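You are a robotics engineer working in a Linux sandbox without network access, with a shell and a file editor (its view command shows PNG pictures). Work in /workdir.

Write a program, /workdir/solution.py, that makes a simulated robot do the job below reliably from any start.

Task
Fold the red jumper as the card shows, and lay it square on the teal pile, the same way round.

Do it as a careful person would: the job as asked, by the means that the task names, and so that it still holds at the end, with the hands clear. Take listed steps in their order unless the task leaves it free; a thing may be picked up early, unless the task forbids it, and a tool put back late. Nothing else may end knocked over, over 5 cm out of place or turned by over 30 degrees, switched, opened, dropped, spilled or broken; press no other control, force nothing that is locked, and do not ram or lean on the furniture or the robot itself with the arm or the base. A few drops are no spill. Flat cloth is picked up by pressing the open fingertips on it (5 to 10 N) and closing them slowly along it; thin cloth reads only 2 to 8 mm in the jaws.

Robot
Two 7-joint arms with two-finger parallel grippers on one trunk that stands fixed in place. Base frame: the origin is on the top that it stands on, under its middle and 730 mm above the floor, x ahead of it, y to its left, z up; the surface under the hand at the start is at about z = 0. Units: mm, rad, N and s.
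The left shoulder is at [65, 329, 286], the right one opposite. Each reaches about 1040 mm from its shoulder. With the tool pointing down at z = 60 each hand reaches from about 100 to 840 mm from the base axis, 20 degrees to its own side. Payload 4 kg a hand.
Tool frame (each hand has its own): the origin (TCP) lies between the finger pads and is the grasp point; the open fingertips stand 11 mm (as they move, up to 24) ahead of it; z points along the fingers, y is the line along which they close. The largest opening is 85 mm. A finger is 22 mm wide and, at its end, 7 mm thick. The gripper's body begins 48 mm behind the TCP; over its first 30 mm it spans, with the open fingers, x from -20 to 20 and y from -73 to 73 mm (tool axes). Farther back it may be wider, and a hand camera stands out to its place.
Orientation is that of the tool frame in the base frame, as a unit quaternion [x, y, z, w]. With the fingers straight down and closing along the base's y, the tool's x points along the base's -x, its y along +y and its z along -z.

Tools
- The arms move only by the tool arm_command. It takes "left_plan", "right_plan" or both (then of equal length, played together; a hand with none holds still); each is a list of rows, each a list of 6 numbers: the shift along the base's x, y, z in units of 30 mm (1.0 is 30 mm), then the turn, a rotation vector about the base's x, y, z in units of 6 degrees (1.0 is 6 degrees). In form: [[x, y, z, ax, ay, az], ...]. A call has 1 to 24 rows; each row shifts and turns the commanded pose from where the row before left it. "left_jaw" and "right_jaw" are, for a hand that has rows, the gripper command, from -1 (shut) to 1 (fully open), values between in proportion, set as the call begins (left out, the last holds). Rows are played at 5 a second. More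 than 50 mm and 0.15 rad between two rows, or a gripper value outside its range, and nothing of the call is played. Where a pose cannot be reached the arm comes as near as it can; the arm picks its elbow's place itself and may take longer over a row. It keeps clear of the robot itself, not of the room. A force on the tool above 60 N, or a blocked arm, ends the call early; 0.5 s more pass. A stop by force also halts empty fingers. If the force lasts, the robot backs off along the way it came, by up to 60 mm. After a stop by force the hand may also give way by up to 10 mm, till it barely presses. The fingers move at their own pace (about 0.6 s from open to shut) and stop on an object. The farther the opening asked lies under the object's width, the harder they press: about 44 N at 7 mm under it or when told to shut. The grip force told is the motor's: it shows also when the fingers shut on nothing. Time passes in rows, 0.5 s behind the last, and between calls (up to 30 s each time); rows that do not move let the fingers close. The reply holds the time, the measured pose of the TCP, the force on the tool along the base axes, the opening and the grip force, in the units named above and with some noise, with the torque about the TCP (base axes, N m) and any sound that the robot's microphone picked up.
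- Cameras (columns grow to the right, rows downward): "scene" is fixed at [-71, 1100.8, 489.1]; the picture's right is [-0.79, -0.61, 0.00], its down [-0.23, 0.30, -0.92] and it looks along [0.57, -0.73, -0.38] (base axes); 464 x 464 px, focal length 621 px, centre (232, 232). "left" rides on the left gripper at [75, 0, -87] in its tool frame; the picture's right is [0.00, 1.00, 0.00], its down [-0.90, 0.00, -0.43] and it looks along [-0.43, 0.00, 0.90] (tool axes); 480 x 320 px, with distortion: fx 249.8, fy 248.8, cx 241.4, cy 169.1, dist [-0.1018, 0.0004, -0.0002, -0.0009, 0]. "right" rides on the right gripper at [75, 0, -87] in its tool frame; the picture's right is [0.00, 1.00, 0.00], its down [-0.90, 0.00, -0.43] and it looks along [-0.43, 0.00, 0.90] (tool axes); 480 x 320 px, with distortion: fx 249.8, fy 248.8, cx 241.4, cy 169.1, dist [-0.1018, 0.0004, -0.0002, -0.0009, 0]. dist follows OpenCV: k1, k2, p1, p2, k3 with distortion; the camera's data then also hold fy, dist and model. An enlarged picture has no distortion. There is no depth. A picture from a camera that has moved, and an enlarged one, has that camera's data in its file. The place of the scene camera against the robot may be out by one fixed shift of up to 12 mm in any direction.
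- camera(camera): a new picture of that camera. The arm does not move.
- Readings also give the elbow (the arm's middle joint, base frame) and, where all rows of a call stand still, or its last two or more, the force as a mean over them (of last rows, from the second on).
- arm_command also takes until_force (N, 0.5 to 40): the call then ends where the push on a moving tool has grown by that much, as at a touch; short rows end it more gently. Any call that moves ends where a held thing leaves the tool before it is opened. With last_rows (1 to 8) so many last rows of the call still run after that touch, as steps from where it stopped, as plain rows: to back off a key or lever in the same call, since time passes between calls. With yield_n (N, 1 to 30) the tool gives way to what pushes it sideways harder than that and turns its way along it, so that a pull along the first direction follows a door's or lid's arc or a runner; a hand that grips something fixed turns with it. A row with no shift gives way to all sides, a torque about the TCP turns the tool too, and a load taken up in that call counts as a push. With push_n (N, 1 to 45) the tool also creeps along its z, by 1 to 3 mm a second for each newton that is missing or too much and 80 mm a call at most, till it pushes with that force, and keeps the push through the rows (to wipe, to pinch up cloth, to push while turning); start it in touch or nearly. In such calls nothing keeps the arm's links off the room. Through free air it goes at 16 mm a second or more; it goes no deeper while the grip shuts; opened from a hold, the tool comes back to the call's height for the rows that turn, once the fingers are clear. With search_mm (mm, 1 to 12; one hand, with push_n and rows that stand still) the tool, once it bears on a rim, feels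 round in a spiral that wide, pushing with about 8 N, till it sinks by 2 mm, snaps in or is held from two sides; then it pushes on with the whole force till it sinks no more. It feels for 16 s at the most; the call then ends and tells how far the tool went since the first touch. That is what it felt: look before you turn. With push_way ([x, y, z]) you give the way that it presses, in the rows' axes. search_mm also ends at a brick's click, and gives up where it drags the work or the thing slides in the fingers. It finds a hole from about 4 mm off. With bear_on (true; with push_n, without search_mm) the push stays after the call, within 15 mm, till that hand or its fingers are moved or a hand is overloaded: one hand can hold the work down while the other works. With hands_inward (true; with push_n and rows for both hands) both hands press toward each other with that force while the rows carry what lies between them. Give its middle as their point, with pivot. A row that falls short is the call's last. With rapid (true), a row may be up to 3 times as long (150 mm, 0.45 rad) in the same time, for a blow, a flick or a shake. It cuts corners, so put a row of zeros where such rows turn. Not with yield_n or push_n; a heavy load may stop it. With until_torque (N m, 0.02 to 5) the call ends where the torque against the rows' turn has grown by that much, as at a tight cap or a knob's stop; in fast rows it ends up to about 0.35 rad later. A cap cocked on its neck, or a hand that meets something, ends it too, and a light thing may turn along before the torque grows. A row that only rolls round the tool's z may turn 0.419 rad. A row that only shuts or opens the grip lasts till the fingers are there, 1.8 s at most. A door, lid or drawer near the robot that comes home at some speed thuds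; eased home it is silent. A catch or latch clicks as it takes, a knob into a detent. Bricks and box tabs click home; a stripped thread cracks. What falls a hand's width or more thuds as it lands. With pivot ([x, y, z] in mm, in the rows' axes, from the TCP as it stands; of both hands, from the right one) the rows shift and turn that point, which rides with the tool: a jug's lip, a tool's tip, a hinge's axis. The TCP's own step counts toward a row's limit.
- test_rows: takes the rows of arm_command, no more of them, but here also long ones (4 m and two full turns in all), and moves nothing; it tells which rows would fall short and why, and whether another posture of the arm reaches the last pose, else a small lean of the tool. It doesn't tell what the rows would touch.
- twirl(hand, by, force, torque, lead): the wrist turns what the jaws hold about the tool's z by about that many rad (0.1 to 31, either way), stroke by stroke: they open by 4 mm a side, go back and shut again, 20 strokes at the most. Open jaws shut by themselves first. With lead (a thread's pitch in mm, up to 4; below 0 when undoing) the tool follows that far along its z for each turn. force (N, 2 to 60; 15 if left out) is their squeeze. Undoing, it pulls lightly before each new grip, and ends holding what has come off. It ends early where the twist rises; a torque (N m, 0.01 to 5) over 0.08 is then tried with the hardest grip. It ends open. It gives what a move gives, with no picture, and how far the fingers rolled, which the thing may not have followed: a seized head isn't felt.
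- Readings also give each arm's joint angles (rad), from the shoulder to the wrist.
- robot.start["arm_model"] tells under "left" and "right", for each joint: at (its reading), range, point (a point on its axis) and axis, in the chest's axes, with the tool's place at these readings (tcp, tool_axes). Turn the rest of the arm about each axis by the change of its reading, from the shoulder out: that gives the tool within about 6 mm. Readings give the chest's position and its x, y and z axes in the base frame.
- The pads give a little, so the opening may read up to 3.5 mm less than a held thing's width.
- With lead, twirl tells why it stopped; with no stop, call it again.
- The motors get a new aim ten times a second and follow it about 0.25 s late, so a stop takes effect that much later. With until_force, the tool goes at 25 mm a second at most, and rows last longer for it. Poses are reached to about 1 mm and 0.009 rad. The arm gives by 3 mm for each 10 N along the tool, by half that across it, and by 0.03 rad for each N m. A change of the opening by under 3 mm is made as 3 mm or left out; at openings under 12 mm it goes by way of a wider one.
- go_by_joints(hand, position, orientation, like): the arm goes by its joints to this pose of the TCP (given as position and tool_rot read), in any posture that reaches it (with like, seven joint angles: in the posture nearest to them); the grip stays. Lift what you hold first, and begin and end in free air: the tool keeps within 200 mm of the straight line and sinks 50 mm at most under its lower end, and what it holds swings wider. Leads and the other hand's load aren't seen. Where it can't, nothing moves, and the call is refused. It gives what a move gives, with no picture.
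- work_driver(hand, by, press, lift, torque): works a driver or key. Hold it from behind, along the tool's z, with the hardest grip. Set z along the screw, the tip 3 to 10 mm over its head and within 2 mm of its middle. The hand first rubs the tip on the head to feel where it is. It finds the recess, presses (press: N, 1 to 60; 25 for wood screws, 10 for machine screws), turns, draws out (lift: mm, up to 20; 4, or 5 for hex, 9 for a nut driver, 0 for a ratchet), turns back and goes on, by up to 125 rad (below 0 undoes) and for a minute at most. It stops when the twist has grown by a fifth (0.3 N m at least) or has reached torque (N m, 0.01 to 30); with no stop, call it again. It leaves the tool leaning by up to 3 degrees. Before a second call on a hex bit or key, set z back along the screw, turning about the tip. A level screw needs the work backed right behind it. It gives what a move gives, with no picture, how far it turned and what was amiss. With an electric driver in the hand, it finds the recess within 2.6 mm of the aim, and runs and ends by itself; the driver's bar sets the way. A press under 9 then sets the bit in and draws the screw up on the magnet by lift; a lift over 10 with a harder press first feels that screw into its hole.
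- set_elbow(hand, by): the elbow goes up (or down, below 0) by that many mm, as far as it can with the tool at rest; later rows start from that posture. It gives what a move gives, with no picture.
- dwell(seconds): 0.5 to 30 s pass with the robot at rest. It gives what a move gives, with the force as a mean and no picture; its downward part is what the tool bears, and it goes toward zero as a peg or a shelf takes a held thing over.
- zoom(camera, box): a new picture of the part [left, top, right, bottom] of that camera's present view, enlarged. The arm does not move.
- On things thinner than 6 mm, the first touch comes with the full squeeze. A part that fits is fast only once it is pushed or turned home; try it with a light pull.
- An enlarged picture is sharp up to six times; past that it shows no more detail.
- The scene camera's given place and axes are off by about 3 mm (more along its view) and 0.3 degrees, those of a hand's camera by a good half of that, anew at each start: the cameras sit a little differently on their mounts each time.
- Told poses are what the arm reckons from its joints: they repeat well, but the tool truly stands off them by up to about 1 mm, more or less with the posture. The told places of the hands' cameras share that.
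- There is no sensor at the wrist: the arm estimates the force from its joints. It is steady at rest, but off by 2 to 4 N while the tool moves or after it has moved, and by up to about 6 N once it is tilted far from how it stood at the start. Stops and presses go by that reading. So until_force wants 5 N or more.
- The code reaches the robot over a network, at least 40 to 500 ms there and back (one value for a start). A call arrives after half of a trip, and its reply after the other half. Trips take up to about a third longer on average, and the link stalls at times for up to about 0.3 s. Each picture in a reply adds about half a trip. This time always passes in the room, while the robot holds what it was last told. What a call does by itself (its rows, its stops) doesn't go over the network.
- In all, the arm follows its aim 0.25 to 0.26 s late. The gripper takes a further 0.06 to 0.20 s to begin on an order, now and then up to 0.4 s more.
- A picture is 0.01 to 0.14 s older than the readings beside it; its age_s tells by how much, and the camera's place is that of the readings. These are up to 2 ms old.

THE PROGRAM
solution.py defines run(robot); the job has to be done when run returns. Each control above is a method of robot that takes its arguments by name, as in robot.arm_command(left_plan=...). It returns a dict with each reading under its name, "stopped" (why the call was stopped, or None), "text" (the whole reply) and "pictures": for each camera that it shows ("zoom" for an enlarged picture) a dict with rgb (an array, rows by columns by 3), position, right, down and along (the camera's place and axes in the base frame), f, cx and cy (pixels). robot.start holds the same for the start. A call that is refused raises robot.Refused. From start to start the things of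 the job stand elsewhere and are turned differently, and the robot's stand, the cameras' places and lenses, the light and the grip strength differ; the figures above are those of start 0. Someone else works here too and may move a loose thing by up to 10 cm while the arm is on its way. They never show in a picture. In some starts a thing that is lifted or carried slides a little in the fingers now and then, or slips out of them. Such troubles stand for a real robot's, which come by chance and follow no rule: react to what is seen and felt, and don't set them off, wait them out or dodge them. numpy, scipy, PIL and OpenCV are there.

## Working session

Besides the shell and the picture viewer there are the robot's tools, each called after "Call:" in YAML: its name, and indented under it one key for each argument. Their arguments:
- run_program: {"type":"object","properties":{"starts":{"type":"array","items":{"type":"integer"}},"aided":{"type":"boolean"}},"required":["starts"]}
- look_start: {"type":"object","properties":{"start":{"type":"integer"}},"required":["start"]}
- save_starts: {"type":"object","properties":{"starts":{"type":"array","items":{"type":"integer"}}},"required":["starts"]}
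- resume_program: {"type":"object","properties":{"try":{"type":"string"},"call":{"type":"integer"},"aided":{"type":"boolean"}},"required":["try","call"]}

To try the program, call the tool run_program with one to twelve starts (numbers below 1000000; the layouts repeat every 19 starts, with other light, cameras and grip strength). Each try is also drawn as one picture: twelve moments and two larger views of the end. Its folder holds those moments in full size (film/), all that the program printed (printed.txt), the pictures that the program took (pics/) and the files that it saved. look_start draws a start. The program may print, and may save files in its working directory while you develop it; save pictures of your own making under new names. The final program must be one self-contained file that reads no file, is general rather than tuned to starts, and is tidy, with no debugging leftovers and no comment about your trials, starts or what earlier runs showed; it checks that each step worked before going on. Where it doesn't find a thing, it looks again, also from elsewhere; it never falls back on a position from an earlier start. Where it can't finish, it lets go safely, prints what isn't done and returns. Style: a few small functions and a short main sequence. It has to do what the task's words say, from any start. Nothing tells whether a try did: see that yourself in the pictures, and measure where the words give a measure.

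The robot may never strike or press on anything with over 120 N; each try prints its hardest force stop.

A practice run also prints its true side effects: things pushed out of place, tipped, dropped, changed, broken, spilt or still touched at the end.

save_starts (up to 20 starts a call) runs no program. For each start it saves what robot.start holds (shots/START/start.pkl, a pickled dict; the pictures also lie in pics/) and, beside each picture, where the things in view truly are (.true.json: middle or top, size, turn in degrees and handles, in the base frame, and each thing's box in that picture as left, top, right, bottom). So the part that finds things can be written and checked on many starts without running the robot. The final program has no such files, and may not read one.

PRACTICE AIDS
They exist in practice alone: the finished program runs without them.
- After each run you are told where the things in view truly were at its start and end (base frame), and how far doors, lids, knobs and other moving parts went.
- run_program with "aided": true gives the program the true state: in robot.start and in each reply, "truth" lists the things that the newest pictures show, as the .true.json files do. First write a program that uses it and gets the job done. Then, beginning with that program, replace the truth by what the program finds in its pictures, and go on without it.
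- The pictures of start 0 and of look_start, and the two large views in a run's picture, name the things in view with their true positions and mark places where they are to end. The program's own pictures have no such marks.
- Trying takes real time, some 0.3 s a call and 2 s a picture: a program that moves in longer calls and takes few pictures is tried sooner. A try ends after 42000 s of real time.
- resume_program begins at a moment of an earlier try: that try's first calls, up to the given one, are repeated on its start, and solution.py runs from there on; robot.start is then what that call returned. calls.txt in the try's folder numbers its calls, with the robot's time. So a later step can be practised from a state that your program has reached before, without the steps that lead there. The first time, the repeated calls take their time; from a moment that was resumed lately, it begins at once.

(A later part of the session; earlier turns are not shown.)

```bash
cd /workdir && cat src/a_motion.py src/b_vision.py
```

```text
"""Folds the red jumper as the card shows and lays it on the teal pile.

Lengths are in mm and angles in degrees. A pose is that of the shut fingertips:
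x, y, z, the heading of the hand's camera, and how far the tool points off the
vertical along x and y. On the jumper, u runs from the neck to the hem and v to
the robot's left.
"""
import cv2
import numpy as np
from scipy.spatial.transform import Rotation, Slerp

HANDS = ('left', 'right')
SIDE = {'left': 1, 'right': -1}
OTHER = {'left': 'right', 'right': 'left'}

UPPER_ARM, FOREARM, HAND, TIP = 421, 314, 334, 24
CARD_HALF, CARD_HEIGHT, CARD_SLOPE = 210, 265, 0.5
CARD_TO_WALL, SHELF_DEPTH, SHELF_HEIGHT = 223, 250, 608
NEAREST, FARTHEST = 256, 722


class Trouble(Exception):
    """A step did not work."""


# ---------------------------------------------------------------- geometry

def unit(angle):
    return np.array([np.cos(np.radians(angle)), np.sin(np.radians(angle))])


def bearing(vector):
    return np.degrees(np.arctan2(vector[1], vector[0]))


def wrap(angle, period=360):
    return (angle + period / 2) % period - period / 2


def length(vectors):
    return np.linalg.norm(vectors, axis=-1, keepdims=True)


class Frame:
    """Axes u, v on the table."""

    def __init__(self, origin, angle):
        self.origin, self.angle = np.array(origin, float), angle
        self.u, self.v = unit(angle), unit(angle + 90)

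    def at(self, u, v):
        return self.origin + u * self.u + v * self.v

    def local(self, points):
        return (points - self.origin) @ np.array([self.u, self.v]).T


def pose(xy, z, heading, lean=(0, 0)):
    return np.array([*xy, z, heading, *lean], float)


def shifted(p, xy=(0, 0), z=0):
    return p + pose(xy, z, 0)


def rotation(p):
    lean = np.stack([p[..., 5], -p[..., 4], 0 * p[..., 4]], -1)
    turn = Rotation.from_rotvec(p[..., 3:4] * [0, 0, 1], degrees=True)
    return Rotation.from_rotvec(lean, degrees=True) * turn * Rotation.from_quat([1, 0, 0, 0])


def shoulder(hand):
    return np.array([60, 330 * SIDE[hand], 286.0])


def wrist_at(p):
    return p[..., :3] - rotation(p).apply([0, 0, HAND])


def elbow_at(hand, wrist, swing):
    """Where the elbow is when it is swung outward by that angle from its highest place."""
    reach = length(wrist - shoulder(hand))
    along = (wrist - shoulder(hand)) / reach
    out = np.cross([0, 0, 1], along)
    out /= length(out)
    foot = (UPPER_ARM ** 2 - FOREARM ** 2 + reach ** 2) / (2 * reach)
    radius = np.sqrt(np.maximum(UPPER_ARM ** 2 - foot ** 2, 1))
    up, aside = unit(swing)
    return shoulder(hand) + foot * along + radius * (up * np.cross(along, out) + aside * SIDE[hand] * out)


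def joint_angles(hand, p, swing):
    wrist = wrist_at(p)
    elbow = elbow_at(hand, wrist, swing)
    upper = elbow - shoulder(hand)
    ahead = np.sign(upper[:2] @ (wrist - shoulder(hand))[:2])
    j1, j2 = np.radians(bearing(ahead * upper)), ahead * np.arccos(upper[2] / UPPER_ARM)
    link = Rotation.from_euler('ZY', [j1, j2])
    fore = link.inv().apply(wrist - elbow)
    j3, j4 = np.radians(bearing(fore)), np.arccos(fore[2] / length(fore)[0])
    link = link * Rotation.from_euler('ZY', [j3, j4])
    j5, j6, j7 = (link.inv() * rotation(p)).as_euler('ZYZ')
    k = SIDE[hand]
    return np.array([-k * j1, j2, k * j3, j4, k * j5, j6, k * wrap(j7 - np.pi, 2 * np.pi)])


# ---------------------------------------------------------------- moving

class Arms:
    """Moves the hands along paths and keeps wrists and elbows clear of the room."""

    def __init__(self, robot):
        self.robot, self.state = robot, robot.start
        self.card = None
        self.heading, self.sunk = {}, dict.fromkeys(HANDS, 0)
        for hand in HANDS:
            azimuth = bearing(np.array(self.state[hand + '_position']) - shoulder(hand))
            self.heading[hand] = azimuth - SIDE[hand] * np.degrees(self.state[hand + '_joint angles'][6])

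    @property
    def wall(self):
        return self.card[0] + CARD_TO_WALL

    def pose(self, hand):
        tool = Rotation.from_quat(self.state[hand + '_tool_rot'])
        axis = tool.apply([0, 0, 1])
        lean = unit(bearing(axis)) * np.degrees(np.arccos(np.clip(-axis[2], -1, 1)))
        upright = Rotation.from_rotvec([-lean[1], lean[0], 0], degrees=True) * tool
        heading = self.heading[hand] + wrap(bearing(upright.apply([1, 0, 0])) - self.heading[hand])
        return np.array([*(self.state[hand + '_position'] + TIP * axis + self.sunk[hand]), heading, *lean])

    def width(self, hand):
        return self.state[hand + '_width']

    def wrist_push(self, hand, tips, wrist, other_wrist):
        """The shift that takes the wrist into reach and away from all that it could meet."""
        reach = length(wrist - shoulder(hand))
        push = (wrist - shoulder(hand)) / reach * (np.clip(reach, NEAREST, FARTHEST) - reach)
        x, y, z = wrist.T
        push[:, 0] -= np.maximum(x - (self.wall - 66), 0)
        push[:, 0] -= np.maximum(np.minimum(x - (self.wall - SHELF_DEPTH - 70), 3 * (z - (SHELF_HEIGHT - 68))), 0)
        before_card = self.card[0] + CARD_SLOPE * np.minimum(z, CARD_HEIGHT) - x
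        depth = np.min([85 - before_card, 2 * (CARD_HEIGHT + 70 - z), 2 * (CARD_HALF + 70 - abs(y - self.card[1]))], 0)
        push[:, 0] -= np.maximum(depth, 0)
        for part, room in ((0.4, 135), (1, 175)):
            off = (tips + part * (wrist - tips) - shoulder(OTHER[hand])) * [1, 1, 0]
            push[:, :1] += np.maximum(room - length(off), 0) / part
        off = wrist - other_wrist
        return push + off / length(off) * np.maximum(175 - length(off), 0) / 2

    def eased(self, paths):
        """The tool's turns along the paths, leant no more than the wrists need."""
        count = len(next(iter(paths.values())))
        both = {h: paths.get(h, np.tile(self.pose(h), (count, 1))) for h in HANDS}
        wanted = {h: -rotation(both[h]).apply([0, 0, 1]) for h in HANDS}
        wrist = {h: both[h][:, :3] + HAND * wanted[h] for h in HANDS}
        for _ in range(150):
            for h, path in paths.items():
                tips = path[1:, :3]
                back = wrist[h][1:] + 0.6 * self.wrist_push(h, tips, wrist[h][1:], wrist[OTHER[h]][1:]) - tips
                wrist[h][1:] = tips + HAND * back / length(back)
        turns = {}
        for h, path in paths.items():
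            back = (wrist[h] - path[:, :3]) / HAND
            least = np.c_[np.cross(wanted[h], back), 1 + (wanted[h] * back).sum(1)]
            turns[h] = Rotation.from_quat(least) * rotation(path)
        return turns

    def leant(self, hand, p):
        """The pose, leant across the fingers where that brings it into reach and leaves both tips level."""
        def cost(q):
            reach = length(wrist_at(q) - shoulder(hand))[0]
            return abs(reach - np.clip(reach, NEAREST, FARTHEST)) + 2 * length(q - p)[0]
        return min((p + pose((0, 0), 0, 0, a * unit(p[3])) for a in range(-24, 25)), key=cost)

    def touching(self, goals, width, press):
        """The goals at the height where the lowest fingertip is that far into the table."""
        turns = self.eased({h: np.array([g, g]) for h, g in goals.items()})
        drawn_back = np.interp(width, [0, 20, 40, 60], [0, 0.4, 2.1, 5.6])
        corners = [[x, y * (width / 2 + 7), -drawn_back] for x in (-11, 11) for y in (-1, 1)]
        return {h: pose(g[:2], -press - turns[h][1].apply(corners)[:, 2].min(), g[3], g[4:]) for h, g in goals.items()}

    def rows(self, goals, step, turn):
        """Places and turns of the tool, one for each row, through the goals."""
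        knots = len(next(iter(goals.values())))
        fine = np.linspace(0, knots, 24 * knots + 1)
        paths = {h: np.array([np.interp(fine, range(knots + 1), c) for c in np.vstack([self.pose(h), g]).T]).T
                 for h, g in goals.items()}
        for h, path in paths.items():
            out = path[1:, :3] - shoulder(h)
            path[1:, :2] -= (out / length(out) * np.maximum(length(out) - (FARTHEST + HAND - 6), 0))[:, :2]
        turns = self.eased(paths)
        places = {h: paths[h][:, :3] - turns[h].apply([0, 0, TIP]) for h in paths}
        cost = [length(np.diff(places[h], axis=0))[:, 0] / step for h in paths]
        cost += [np.degrees((turns[h][1:] * turns[h][:-1].inv()).magnitude()) / turn for h in paths]
        clock = np.r_[0, np.cumsum(np.max(cost, 0) + 1e-6)]
        stops = clock[::24]
        ticks = np.concatenate([[0]] + [np.linspace(a, b, int(np.ceil(b - a)) + 1)[1:] for a, b in zip(stops, stops[1:])])
        return {h: (np.array([np.interp(ticks, clock, c) for c in places[h].T]).T,
                    Slerp(clock, turns[h])(np.minimum(ticks, clock[-1]))) for h in paths}

    def move(self, goals, jaw=None, step=48, turn=8, pressing=False):
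        """Takes each hand in goals through its pose or list of poses, both in step."""
        goals = {h: np.reshape(g, (-1, 6)) for h, g in goals.items()}
        rows = self.rows(goals, step, turn)
        count = len(next(iter(rows.values()))[0]) - 1
        size = -(-count // -(-count // 24))
        for first in range(0, count, size):
            call, last = {}, min(first + size, count)
            for h, (places, turns) in rows.items():
                spins = (turns[first + 1:last + 1] * turns[first:last].inv()).as_rotvec(degrees=True)
                call[h + '_plan'] = np.c_[np.diff(places[first:last + 1], axis=0) / 30, spins / 6].tolist()
                if jaw is not None:
                    call[h + '_jaw'] = jaw / 42.5 - 1
            self.state = self.robot.arm_command(**call)
            for h, (places, turns) in rows.items():
                self.sunk[h] = (places[last] - self.state[h + '_position']) * (pressing and not self.state['stopped'])
                for aim in turns[first + 1:last + 1].apply([1, 0, 0]):
                    self.heading[h] += wrap(bearing(aim) - self.heading[h])
            miss = max(length(places[last] - self.state[h + '_position'])[0] for h, (places, _) in rows.items())
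            if miss > 30:
                raise Trouble(f"a move ended {miss:.0f} mm short ({self.state['stopped'] or 'out of reach'})")

    def hold(self, hands, jaw):
        self.move({h: self.pose(h) for h in hands}, jaw)

    def unwind(self, hand, heading=None):
        """Brings a free arm into its plain posture, elbow up, and turns the hand to that heading."""
        p = self.pose(hand)
        p[3] = p[3] if heading is None else heading
        like = joint_angles(hand, p, 0)
        if abs(like - self.state[hand + '_joint angles']).max() > 0.45:
            try:
                self.state = self.robot.go_by_joints(hand=hand, position=self.state[hand + '_position'],
                                                     orientation=rotation(p).as_quat().tolist(), like=like.tolist())
                self.heading[hand] = p[3]
            except self.robot.Refused:
                self.move({hand: p})

    def picture(self, camera):
        return self.robot.camera(camera=camera)['pictures'][camera]


# ---------------------------------------------------------------- seeing

RED, TEAL, PILE_HEIGHT = 0.17, -0.08, 51
BODY_LENGTH, FOLD_LINE = 355, 87
GRID = np.stack(np.meshgrid(np.arange(0, 780, 2.0), np.arange(-640, 900, 2.0), indexing='ij'), -1)


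def project(picture, points):
    off = points - np.array(picture['position'])
    depth = np.maximum(off @ picture['along'], 1e-3)
    x, y = off @ picture['right'] / depth, off @ picture['down'] / depth
    k1, k2, p1, p2, k3 = picture.get('dist', np.zeros(5))
    r = np.minimum(x * x + y * y, 2.5)
    gain = 1 + r * (k1 + r * (k2 + r * k3))
    x, y = x * gain + 2 * p1 * x * y + p2 * (r + 2 * x * x), y * gain + p1 * (r + 2 * y * y) + 2 * p2 * x * y
    return picture['cx'] + picture['f'] * x, picture['cy'] + picture.get('fy', picture['f']) * y


def redness(picture):
    """Above zero on red cloth and below it on teal, whatever the light."""
    rgb = cv2.GaussianBlur(picture['rgb'].astype(np.float32), (0, 0), 0.7)
    rgb *= 150 / np.percentile(rgb[:190].reshape(-1, 3), 60, axis=0)
    return (rgb[..., 0] - rgb[..., 1]) / (rgb.sum(-1) + 25)


def sample(picture, image, xy, z):
    """The image's values at a grid of places; 0 where they are out of view."""
    points = np.dstack([xy, np.broadcast_to(z, xy.shape[:2])])
    column, row = (a.astype(np.float32) for a in project(picture, points))
    return cv2.remap(image, column, row, cv2.INTER_LINEAR)


def largest_patch(mask, gap=3):
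    """The table points of the largest connected part of a mask on GRID."""
    mask = cv2.morphologyEx(mask.astype(np.uint8), cv2.MORPH_CLOSE, np.ones((gap, gap), np.uint8))
    count, labels, stats, _ = cv2.connectedComponentsWithStats(mask)
    return GRID[labels == 1 + np.argmax(stats[1:, 4])] if count > 1 else np.empty((0, 2))


def find_card(picture):
    """The middle of the card's foot, from its four red figures; None if they don't show."""
    feet = GRID[120::2, 320::2]
    figures = [(y, z) for y in (-108, -92, 92, 108) for z in (93, 113, 180, 215)]
    blanks = [(y, z) for y in (-160, -45, 0, 45, 160) for z in (103, 160)] + [(y, z) for y in (-100, 100) for z in (60, 143)]
    red = np.clip(redness(picture) / 0.12, 0, 1).astype(np.float32)
    on, off = (np.mean([sample(picture, red, feet + [CARD_SLOPE * z, y], z) for y, z in spots], 0)
               for spots in (figures, blanks))
    score = cv2.GaussianBlur(on - off, (0, 0), 1.5)
    return feet[np.unravel_index(np.argmax(score), score.shape)] if score.max() > 0.25 else None


def find_pile(picture):
    """The frame of the teal pile seen from above, u toward its collar; None if it is not all in view."""
    red = sample(picture, redness(picture), GRID, PILE_HEIGHT - 6)
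    teal = largest_patch(red < TEAL, 15)
    if len(teal) < 100:
        return None
    centre, size, angle = cv2.minAreaRect(teal.astype(np.float32))
    if not 165 < min(size) <= max(size) < 225:
        return None
    frames = [Frame(centre, wrap(angle + turn)) for turn in (0, 90, 180, 270)]
    inside = (abs(frames[0].local(GRID)) < 72).all(-1)
    band = GRID[inside & (red > 0.4 * np.median(red[inside]))]
    return min(frames, key=lambda f: f.local(band)[:, 0].mean() + f.local(band)[:, 0].std())


def find_tip(points, direction):
    """The middle of the cloth's outermost tip in that direction."""
    tip = points[np.argmax(points @ unit(direction))]
    return points[length(points - tip)[:, 0] < 40].mean(0)


def edge(points, axis, sign, low, high):
    """The cloth's usual outer limit along one axis, between two values of the other."""
    across = points[:, 1 - axis]
    strips = [points[(across >= a) & (across < a + 4), axis] for a in np.arange(low, high, 4)]
    limits = [(sign * strip).max() for strip in strips if len(strip)]
    if not limits:
        raise Trouble('the jumper does not lie as it should')
    return sign * (np.median(limits) + 0.7)


def sides(points, u):
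    """The left and the right edge of the jumper's body at u."""
    body = points[abs(points[:, 1]) < 185]
    return np.array([edge(body, 1, k, u - 8, u + 8) for k in (1, -1)])


def find_body(points):
    """The frame of the spread jumper, from its hem and its sides."""
    body = Frame((0, np.median(points[points[:, 0] > points[:, 0].max() - 100, 1])), 0)
    back = np.array([-150, -120, -90, -60, -30])
    for _ in range(3):
        local = body.local(points)
        hem = edge(local, 0, 1, -70, 70)
        slope, v = np.polyfit(back, [sides(local, hem + b).mean() for b in back], 1)
        skew = (edge(local, 0, 1, v - 95, v - 35) - edge(local, 0, 1, v + 35, v + 95)) / 130
        angle = body.angle + bearing([1, 0.6 * slope + 0.4 * skew])
        body = Frame(body.at(hem, v) - BODY_LENGTH * unit(angle), angle)
    return body


def find_cuff(points, k):
    """The middle of the end of the sleeve that lies out to side k, and its direction; None if there is none."""
    root = np.array([96, 22 * k])
    sleeve = points[k * points[:, 1] > FOLD_LINE + 25] - root
    if len(sleeve) < 60:
        return None
    end = sleeve[length(sleeve)[:, 0] > length(sleeve).max() - 45]
    along = end @ unit(bearing(end.mean(0)))
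    reach = np.percentile(along, 97)
    direction = bearing(end[along > reach - 22].mean(0))
    return root + reach * unit(direction), direction
```

```bash
cd /workdir && cat src/c_hands.py src/d_steps.py src/z_dev.py src/v.py; cat build.sh
```

```text
# ---------------------------------------------------------------- handling and looking

HALF_LEAN = np.array([1, 1, 1, 1, 0.5, 0.5])


def arc(start, end, rise, count=6):
    """Poses over an arch from one pose to another."""
    part = np.linspace(0, np.pi, count + 1)[1:, None]
    return start + (end - start) * (1 - np.cos(part)) / 2 + np.sin(part) * pose((0, 0), rise, 0)


def pinch(arms, grips, width, slide=(0, 0), press=0, steps=1):
    """Presses the open fingertips on the cloth and shuts them while the hands slide into the grips."""
    grips = {h: arms.leant(h, g) for h, g in grips.items()}
    first, *closing = (arms.touching({h: shifted(g, -part * np.array(slide)) for h, g in grips.items()}, part * width, press)
                       for part in np.linspace(1, 0, steps + 1))
    arms.move({h: [shifted(g, z=np.clip(arms.pose(h)[2], 100, 150)), shifted(g, z=50)] for h, g in first.items()}, jaw=width)
    arms.move(first, step=25, pressing=True)
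    log(arms, 'down')  # dev
    for done, stage in enumerate(closing, 1):
        arms.move({h: [g] * (1 + (done == steps)) for h, g in stage.items()}, jaw=width * (1 - done / steps), step=20, pressing=True)
        log(arms, 'shut')  # dev


def let_go(arms, hands, way, width=26):
    """Opens the fingers, strokes the edge flat along that way and lifts them."""
    log(arms, 'laid')  # dev
    arms.hold(hands, width)
    arms.move({h: [shifted(arms.pose(h), way, 9), shifted(arms.pose(h), 1.25 * way, 85) * HALF_LEAN] for h in hands})


def aside(arms, hand, y):
    """A pose where the hand waits on its own side of the line y."""
    return pose((arms.wall - 360, y + 330 * SIDE[hand]), 220, 45 * SIDE[hand])


def outward(hand, xy):
    """The heading that puts the camera on the hand's own side, as far as its wrist turns."""
    k = SIDE[hand]
    return k * min(90, 138 + k * bearing(xy - shoulder(hand)[:2]))


def look(arms, y, level=6):
    """The table points that the jumper covers, each half seen by the hand above it."""
    ways = {}
    for h, k in SIDE.items():
        p, xy = arms.pose(h), np.array([arms.wall - 360, y + 130 * k])
        back = (np.clip(p[0], xy[0] - 60, xy[0] + 40), y + k * max(k * (p[1] - y), 130))
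        ways[h] = [shifted(p, z=max(100 - p[2], 0)), pose(back, max(p[2], 170), outward(h, xy)),
                   pose(xy, 380, outward(h, xy), (0, 6 * k))]
    arms.move(ways, jaw=40)
    log(arms, 'look')  # dev
    for h in HANDS:
        arms.unwind(h)
    left, right = (sample(p, redness(p), GRID, level) for p in map(arms.picture, HANDS))
    show_truth(arms)  # dev
    return largest_patch(np.where(GRID[..., 1] > y, left, right) > RED)


def look_down(arms, xy):
    """A picture from straight above that place, taken with the left hand leant clear of the shelf."""
    arms.move({'left': pose(xy + [38, -50], 300, 90, (20, 12))})
    return arms.picture('left')


# ---------------------------------------------------------------- the steps

def survey(arms):
    """Finds the card, and with it the wall, and the pile."""
    scene = arms.state['pictures']['scene']
    arms.card = find_card(scene) - [30, 0]
    arms.move({h: pose((min(p[0], arms.wall - 310), p[1]), 180, p[3]) for h, p in zip(HANDS, map(arms.pose, HANDS))}, jaw=40)
    for h, k in SIDE.items():
        arms.unwind(h, 60 * k)
    picture = look_down(arms, largest_patch(sample(scene, redness(scene), GRID, 40) < TEAL, 9).mean(0))
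    arms.card = find_card(picture)
    return find_pile(picture)


def clear_line(arms, pile):
    """The y of a line with room for the spread sleeves on both sides."""
    corner = min(pile.at(u, v)[1] for u in (-92, 92) for v in (-92, 92))
    return min(max(0, arms.card[1] - 610), arms.card[1] - 445, corner - 325)


def find_cuffs(arms):
    """Looks at the heap from both sides and gives the grips on its two outermost tips."""
    scene = arms.picture('scene')
    free = (GRID[..., 0] < arms.wall - 50) & (GRID[..., 1] < arms.card[1] - 200)
    middle = largest_patch((sample(scene, redness(scene), GRID, 45) > RED) & free).mean(0) + [30, 0]
    for _ in range(3):
        spots = {h: middle + [0, 110 * k] for h, k in SIDE.items()}
        arms.move({h: pose(xy, 180, outward(h, xy)) for h, xy in spots.items()})
        log(arms, 'heap')  # dev
        left, right = (find_tip(largest_patch(sample(p, redness(p), GRID, 8) > RED), way)
                       for p, way in zip(map(arms.picture, HANDS), (85, -62)))
        off, middle = (left + right) / 2 - middle, (left + right) / 2
        say('    tips', left, right, off)  # dev
        if abs(off[1]) < 30 and abs(off[0]) < 80:
            ahead = bearing(left - right) - 90
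            return {'left': pose(left + 10 * unit(ahead), 0, ahead - 120), 'right': pose(right + 10 * unit(ahead), 0, ahead - 67)}
    raise Trouble('the cuffs were not found')


def lay_out(arms, y):
    """Hangs the jumper by its cuffs and draws it onto the table, the hem folded back toward the robot."""
    grips = find_cuffs(arms)
    for h in HANDS:
        arms.unwind(h, grips[h][3])
    pinch(arms, grips, 30, press=-0.5)
    show_truth(arms)  # dev
    x = min(330, arms.wall - 380)
    arms.move({h: [shifted(g, (-25, 0), 100), pose((x + 60, (g[1] + y + 335 * k) / 2), 200, 20 - 20 * k),
                   pose((x, y + 335 * k), 330, 90)] for (h, g), k in zip(grips.items(), (1, -1))})
    log(arms, 'up')  # dev

    def draw(*way):
        arms.move({h: [pose((x, y + half * k), z, 90 - 20 * k, (lean, 0)) for x, half, z, lean in way] for h, k in SIDE.items()})
    end = arms.wall - 280
    draw((125, 312, 315, -28))
    arms.hold(HANDS, None)
    draw((150, 312, 205, -25), (250, 312, 190, -8), (end - 17, 316, 35, 0), (end, 316, 12, 0))
    log(arms, 'drawn')  # dev
    arms.hold(HANDS, 50)


def turn_hem_out(arms, y):
    """Takes the hem by its corners and lays it over, away from the robot."""
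    points = look(arms, y)
    middle = np.median(points[:, 1])
    points = points[abs(points[:, 1] - middle) < 180]
    crease = edge(points, 0, 1, middle - 90, middle + 90)
    corners = {h: points[np.argmax(points @ [-1, 0.6 * k])] + [10, -16 * k] for h, k in SIDE.items()}
    say('    hem', corners, crease)  # dev
    pinch(arms, {h: pose(xy, 0, outward(h, xy)) for h, xy in corners.items()}, 36, press=-0.5)
    x, y = (corners['left'] + corners['right']) / 2
    half, radius = length(corners['left'] - corners['right'])[0] / 2, np.clip(crease - x, 185, 200)
    way = [(x + 0.3 * radius, 0.5 * radius, 0), (crease, 0.87 * radius, 0), (crease + 0.65 * radius, 0.6 * radius, 0),
           (min(crease + radius + 5, arms.wall - 90), 8, -10)]
    arms.move({h: [pose((x, y + half * k), z, 90 * k, (lean, 0)) for x, z, lean in way] for h, k in SIDE.items()})
    log(arms, 'flipped')  # dev
    arms.hold(HANDS, 30)
    arms.move({h: shifted(arms.pose(h), (22, 0), 6) * [1, 1, 1, 1, 0, 0] for h in HANDS})


def fold_side(arms, body, hand, points):
    """Folds that hand's side of the body in, by the shoulder and the corner of the hem."""
    k, y = SIDE[hand], body.origin[1]
    inward, folds = -k * body.v, []
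    for u, out, z, lean in ((62, 152, 16, 6), (BODY_LENGTH - 17, np.clip(max(k * sides(points, BODY_LENGTH - 17)), 115, 140), 11, 0)):
        flap = max(out - 26 - FOLD_LINE, 5)
        grip = pose(body.at(u, k * (FOLD_LINE + flap)), 0, body.angle, 6 * inward)
        folds.append((grip, pose(body.at(u, k * (FOLD_LINE - flap)), z, body.angle, -25 * inward + lean * body.u), flap + 10))
    if length(folds[1][0][:2] - shoulder(OTHER[hand])[:2]) < 800 and not V['single']:
        rounds = [{hand: folds[0], OTHER[hand]: folds[1]}]
        arms.move({hand: shifted(folds[0][0], (20, 0), 170), OTHER[hand]: pose((arms.wall - 210, y - 130 * k), 170, body.angle)})
        arms.move({OTHER[hand]: shifted(folds[1][0], z=100)})
    else:
        rounds = [{hand: fold} for fold in folds]
        arms.move({hand: shifted(folds[0][0], z=170), OTHER[hand]: aside(arms, OTHER[hand], y)})
    for jobs in rounds:
        pinch(arms, {h: job[0] for h, job in jobs.items()}, 36, 18 * inward, press=0.5)
        arms.move({h: arc(arms.pose(h), *job[1:]) for h, job in jobs.items()}, step=30)
        let_go(arms, list(jobs), 22 * inward)
    arms.move({OTHER[hand]: pose((arms.wall - 240, y - 160 * k), 170, 0), hand: pose((arms.wall - 400, y + 140 * k), 170, 0)})


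def lay_sleeve(arms, body, hand, cuff, direction):
    """Swings the sleeve over by its cuff and lays it down along the body."""
    k = SIDE[hand]
    root, start = np.array([42, 22 * k]), cuff - 24 * unit(direction)
    (du, dv), radius = start - root, length(start - root)[0]
    final = -k * np.degrees(np.arcsin(min((22 + V['cuff_v']) / radius, 0.5)))
    heading, turn, along = body.angle + direction - 90 * k, 180 * k - direction + final, unit(body.angle + final)
    inward = -unit(body.angle + direction)
    grip = pose(body.at(*start), 0, heading, 6 * inward)
    arms.move({hand: shifted(grip, z=130), OTHER[hand]: aside(arms, OTHER[hand], body.origin[1])})
    pinch(arms, {hand: grip}, 36, 18 * inward, press=0.5)
    way = [pose(body.at(*(root + [du - 4, out * dv])), up * abs(dv), heading + part * turn)
           for out, up, part in ((0.88, 0.3, 0.05), (0.58, 0.7, 0.25), (0, 0.9, 0.5))]
    for part in (0.35, 0.7):
        ray = (1 - part) * np.array([du, 0, abs(dv)]) + part * radius * np.array([*unit(final), 0])
        ray *= 0.93 * radius / length(ray)
        way.append(pose(body.at(*(root + ray[:2])), ray[2] + 8, heading + turn * (1 + part) / 2, -15 * part * along))
    way.append(pose(body.at(*(root + (radius - 3) * unit(final))), 15, heading + turn, -20 * along))
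    arms.move({hand: way}, step=35)
    let_go(arms, [hand], 22 * along)


def fold_hem(arms, body, points):
    """Folds the hem up to the shoulders."""
    upper, lower = sides(points, 55).mean(), sides(points, BODY_LENGTH - 14).mean()
    u = points[abs(points[:, 1] - upper) < 60, 0].min() + V['land'] + 26
    hem = {h: edge(points, 0, 1, lower + 62 * k - 10, lower + 62 * k + 10) - 26 for h, k in SIDE.items()}
    arms.move({h: pose((arms.wall - 320, body.origin[1] + 130 * k), 160, 90 * k) for h, k in SIDE.items()})
    pinch(arms, {h: pose(body.at(hem[h], lower + 62 * k), 0, body.angle + 90 * k, -6 * body.u - 10 * k * body.v)
                 for h, k in SIDE.items()}, 36, -18 * body.u, press=0.5)
    arms.move({h: arc(arms.pose(h), pose(body.at(u, upper + 62 * k), 23, body.angle + 90 * k, 22 * body.u - 10 * k * body.v),
                      0.43 * (hem[h] - u), 8) for h, k in SIDE.items()}, step=35)
    let_go(arms, HANDS, -25 * body.u, 28)


def carry(arms, way, half=65):
    """Takes the two hands side by side through (place, height, direction, lean along it)."""
    arms.move({h: [pose(Frame(xy, angle).at(0, half * k), z, angle + 90, lean * unit(angle) - (1 + 11 * k) * unit(angle + 90))
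                   for xy, z, angle, lean in way] for h, k in SIDE.items()}, step=35, turn=6)


def turn_onto_pile(arms, body, points, pile):
    """Lifts the folded jumper by its collar end and lays it over onto the pile, face up."""
    top, end, y = points[:, 0].min(), edge(points, 0, 1, -40, 40), body.origin[1]
    middle, bite = sides(points, top + 57).mean(), V['bite']
    held = {h: edge(points, 0, -1, middle + 64 * k - 10, middle + 64 * k + 10) + bite for h, k in SIDE.items()}
    arms.move({h: pose((arms.wall - 380, y + 150 * k), 170, 90 if k > 0 else 0) for h, k in SIDE.items()})
    arms.unwind('right', 90)
    arms.unwind('left')
    pinch(arms, {h: pose(body.at(held[h], middle + 64 * k), 0, body.angle + 90, V['tilt'] * body.u - (1 + 11 * k) * body.v)
                 for h, k in SIDE.items()}, bite + 10, bite / 2 * body.u, press=V['press'], steps=V['steps'])
    u = np.mean(list(held.values()))
    hang = end - u + 5
    carry(arms, [(body.at(u + du, middle), z, body.angle, 0) for du, z in ((15, 60), (55, 125), (80, 175), (80, 235))])
    log(arms, 'lifted'); snap(arms, 'left', 'right'); show_truth(arms)  # dev
    carry(arms, [((max(arms.wall - 400, 250), (y + pile.origin[1]) / 2), 250, pile.angle / 2, 0),
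                 (pile.at(-20, 0), 255, pile.angle, 0), (pile.at(-88, 0), hang + 85, pile.angle, 0)])
    log(arms, 'over'); snap(arms, 'left')  # dev
    stroke = 88 + hang - (end - top) / 2 + 3
    carry(arms, [(pile.at(-88 + on * stroke, 0), 70 + up * (hang - 13), pile.angle, V['roll'] * min(1.3 * on, 1))
                 for on, up in ((0.03, 1), (0.3, 0.83), (0.62, 0.55), (0.88, 0.24), (1, 0))])
    log(arms, 'placed'); snap(arms, 'left', 'scene'); show_truth(arms)  # dev
    arms.hold(HANDS, 30)
    carry(arms, [(pile.at(stroke - 88 + bite, 0), z, pile.angle, lean) for z, lean in ((78, V['roll']), (160, -10))])
    arms.move({'right': aside(arms, 'right', pile.origin[1] - 100) + pose((0, 0), 0, 90), 'left': pose(pile.at(0, 40), 240, 90)})


def run(robot):
    arms = Arms(robot)
    arms = Arms(Spy(robot))  # dev
    pile = survey(arms)
    y = clear_line(arms, pile)
    say('variant', V, 'card', arms.card, 'pile', pile.origin, pile.angle, 'y', y)  # dev
    lay_out(arms, y)
    turn_hem_out(arms, y)
    points = look(arms, y)
    body = find_body(points)
    points, y = body.local(points), body.origin[1]
    say('    frame', body.origin, body.angle, widths(points))  # dev
    for hand, k in SIDE.items():
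        fold_side(arms, body, hand, points)
        points = body.local(look(arms, y, 8))
        say('    side', widths(points), find_cuff(points, k))  # dev
        lay_sleeve(arms, body, hand, *find_cuff(points, k))
        points = body.local(look(arms, y, 8))
        say('    sleeve', widths(points))  # dev
    fold_hem(arms, body, points)
    points = body.local(look(arms, y, 14))
    say('    packet', widths(points))  # dev
    turn_onto_pile(arms, body, points, pile)
    picture = look_down(arms, pile.origin)
    report(arms, pile, picture)  # dev


# ================================================================ dev
import os, time, builtins, traceback
START=int(os.getcwd().split('start')[-1].split('_')[0]) if 'start' in os.getcwd() else int(os.environ.get('START',17))
_log=open('log.txt','a') if 'start' in os.getcwd() else None
_t0=time.time()
np.set_printoptions(suppress=True,precision=1,linewidth=200,legacy='1.25')
def say(*a): builtins.print(*a,file=_log,flush=True)
def swing(arms,h):
    w=wrist_at(arms.pose(h)); return min(range(-90,91,2),key=lambda a:length(elbow_at(h,w,a)-arms.state[h+'_elbow']))
def log(arms,tag,q=False):
    r=arms.state; arms.tag=tag; ps={h:arms.pose(h) for h in HANDS}
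    for h in HANDS: ps[h][:3]-=arms.sunk[h]
    say(f"[{tag}] t={r['time_s']} real={time.time()-_t0:.0f}",*[f"{h[0]}:{ps[h].round().astype(int).tolist()} F{np.round(r[h+'_wrist_force']).astype(int).tolist()} w{r[h+'_width']} sw{swing(arms,h)}" for h in HANDS])
    if q:
        for h in HANDS: say('     ',h,r[h+'_joint angles'],r[h+'_elbow'])
class Spy:
    def __init__(s,robot): s.r=robot; s.start=robot.start; s.Refused=robot.Refused; s.known={}; s.n=0
    def __getattr__(s,name):
        def call(**kw):
            try: r=getattr(s.r,name)(**kw)
            except s.Refused as e: say('   REFUSED',name,e); raise
            for t in r.get('truth',[]): s.known[t['name']+(' top' if t['centre'][2]>30 and 'teal' in t['name'] else '')]=t
            bad=[f'{k}: {v}' for k,v in r.items() if 'out of reach' in k]
            if r.get('stopped') or bad: say('   TROUBLE',name,r.get('stopped'),bad,[(r[h+'_position'],r[h+'_joint angles'],r[h+'_elbow']) for h in HANDS])
            return r
        return call
def show_truth(arms):
    t=arms.robot.known.get('red jumper')
    if t: say('    truth',*[f"{k}={np.array(t[k]).astype(int).tolist()}" for k in ('centre','own_corners','neck','top_z') if k in t],t.get('lies_open'))
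def snap(arms,*cams):
    for c in cams: arms.picture(c)
def widths(q):
    out=[]
    for u in (30,55,100,160,220,280,340):
        try: out.append(f'{u}:{edge(q,1,1,u-8,u+8):.0f}/{edge(q,1,-1,u-8,u+8):.0f}')
        except Trouble: pass
    return ' '.join(out)+f' ends {q[:,0].min():.0f} {q[:,0].max():.0f}'
def report(arms,pile,picture):
    q=pile.local(largest_patch(sample(picture,redness(picture),GRID,76)>RED,15)); log(arms,'end'); show_truth(arms)
    say('RESULT u',*[f'{edge(q,0,k,-70,70):.0f}' for k in (-1,1)],'v',*[f'{edge(q,1,k,-70,70):.0f}' for k in (-1,1)],'box',q.min(0),q.max(0),'pile',*pile.origin.round(),round(pile.angle))
    t=arms.robot.known.get('red jumper')
    if t: say('    in pile frame: corners',pile.local(np.array(t['corners'])[:,:2]).round().tolist(),'neck',pile.local(np.array(t['neck'][:2])),'top',t['top_z'])
    arms.move({'left':pose(pile.at(-20,190),120,pile.angle+90,-35*pile.v)}); arms.picture('left'); arms.picture('scene')
_run=run
def run(robot):
    try: _run(robot)
    except Exception: say(traceback.format_exc())
V=dict(single=0,cuff_v=25,land=18,bite=38,tilt=12,press=1,steps=3,roll=-30)
V.update({0:dict(tilt=8),1:dict(),2:dict(tilt=18,single=1),3:dict(bite=30,single=1),5:dict(bite=30,tilt=18,single=1),6:dict(single=1),8:dict(steps=1),9:dict(tilt=18,single=1),12:dict(roll=-45,bite=30,single=1),13:dict(bite=30,tilt=8),14:dict(press=3),15:dict(roll=-45,cuff_v=55)}.get(START%19,{}))
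#!/bin/sh
cd /workdir; cat src/a_motion.py src/b_vision.py > core.py; cat src/a_motion.py src/b_vision.py src/c_hands.py src/d_steps.py src/z_dev.py src/v.py > solution.py
```

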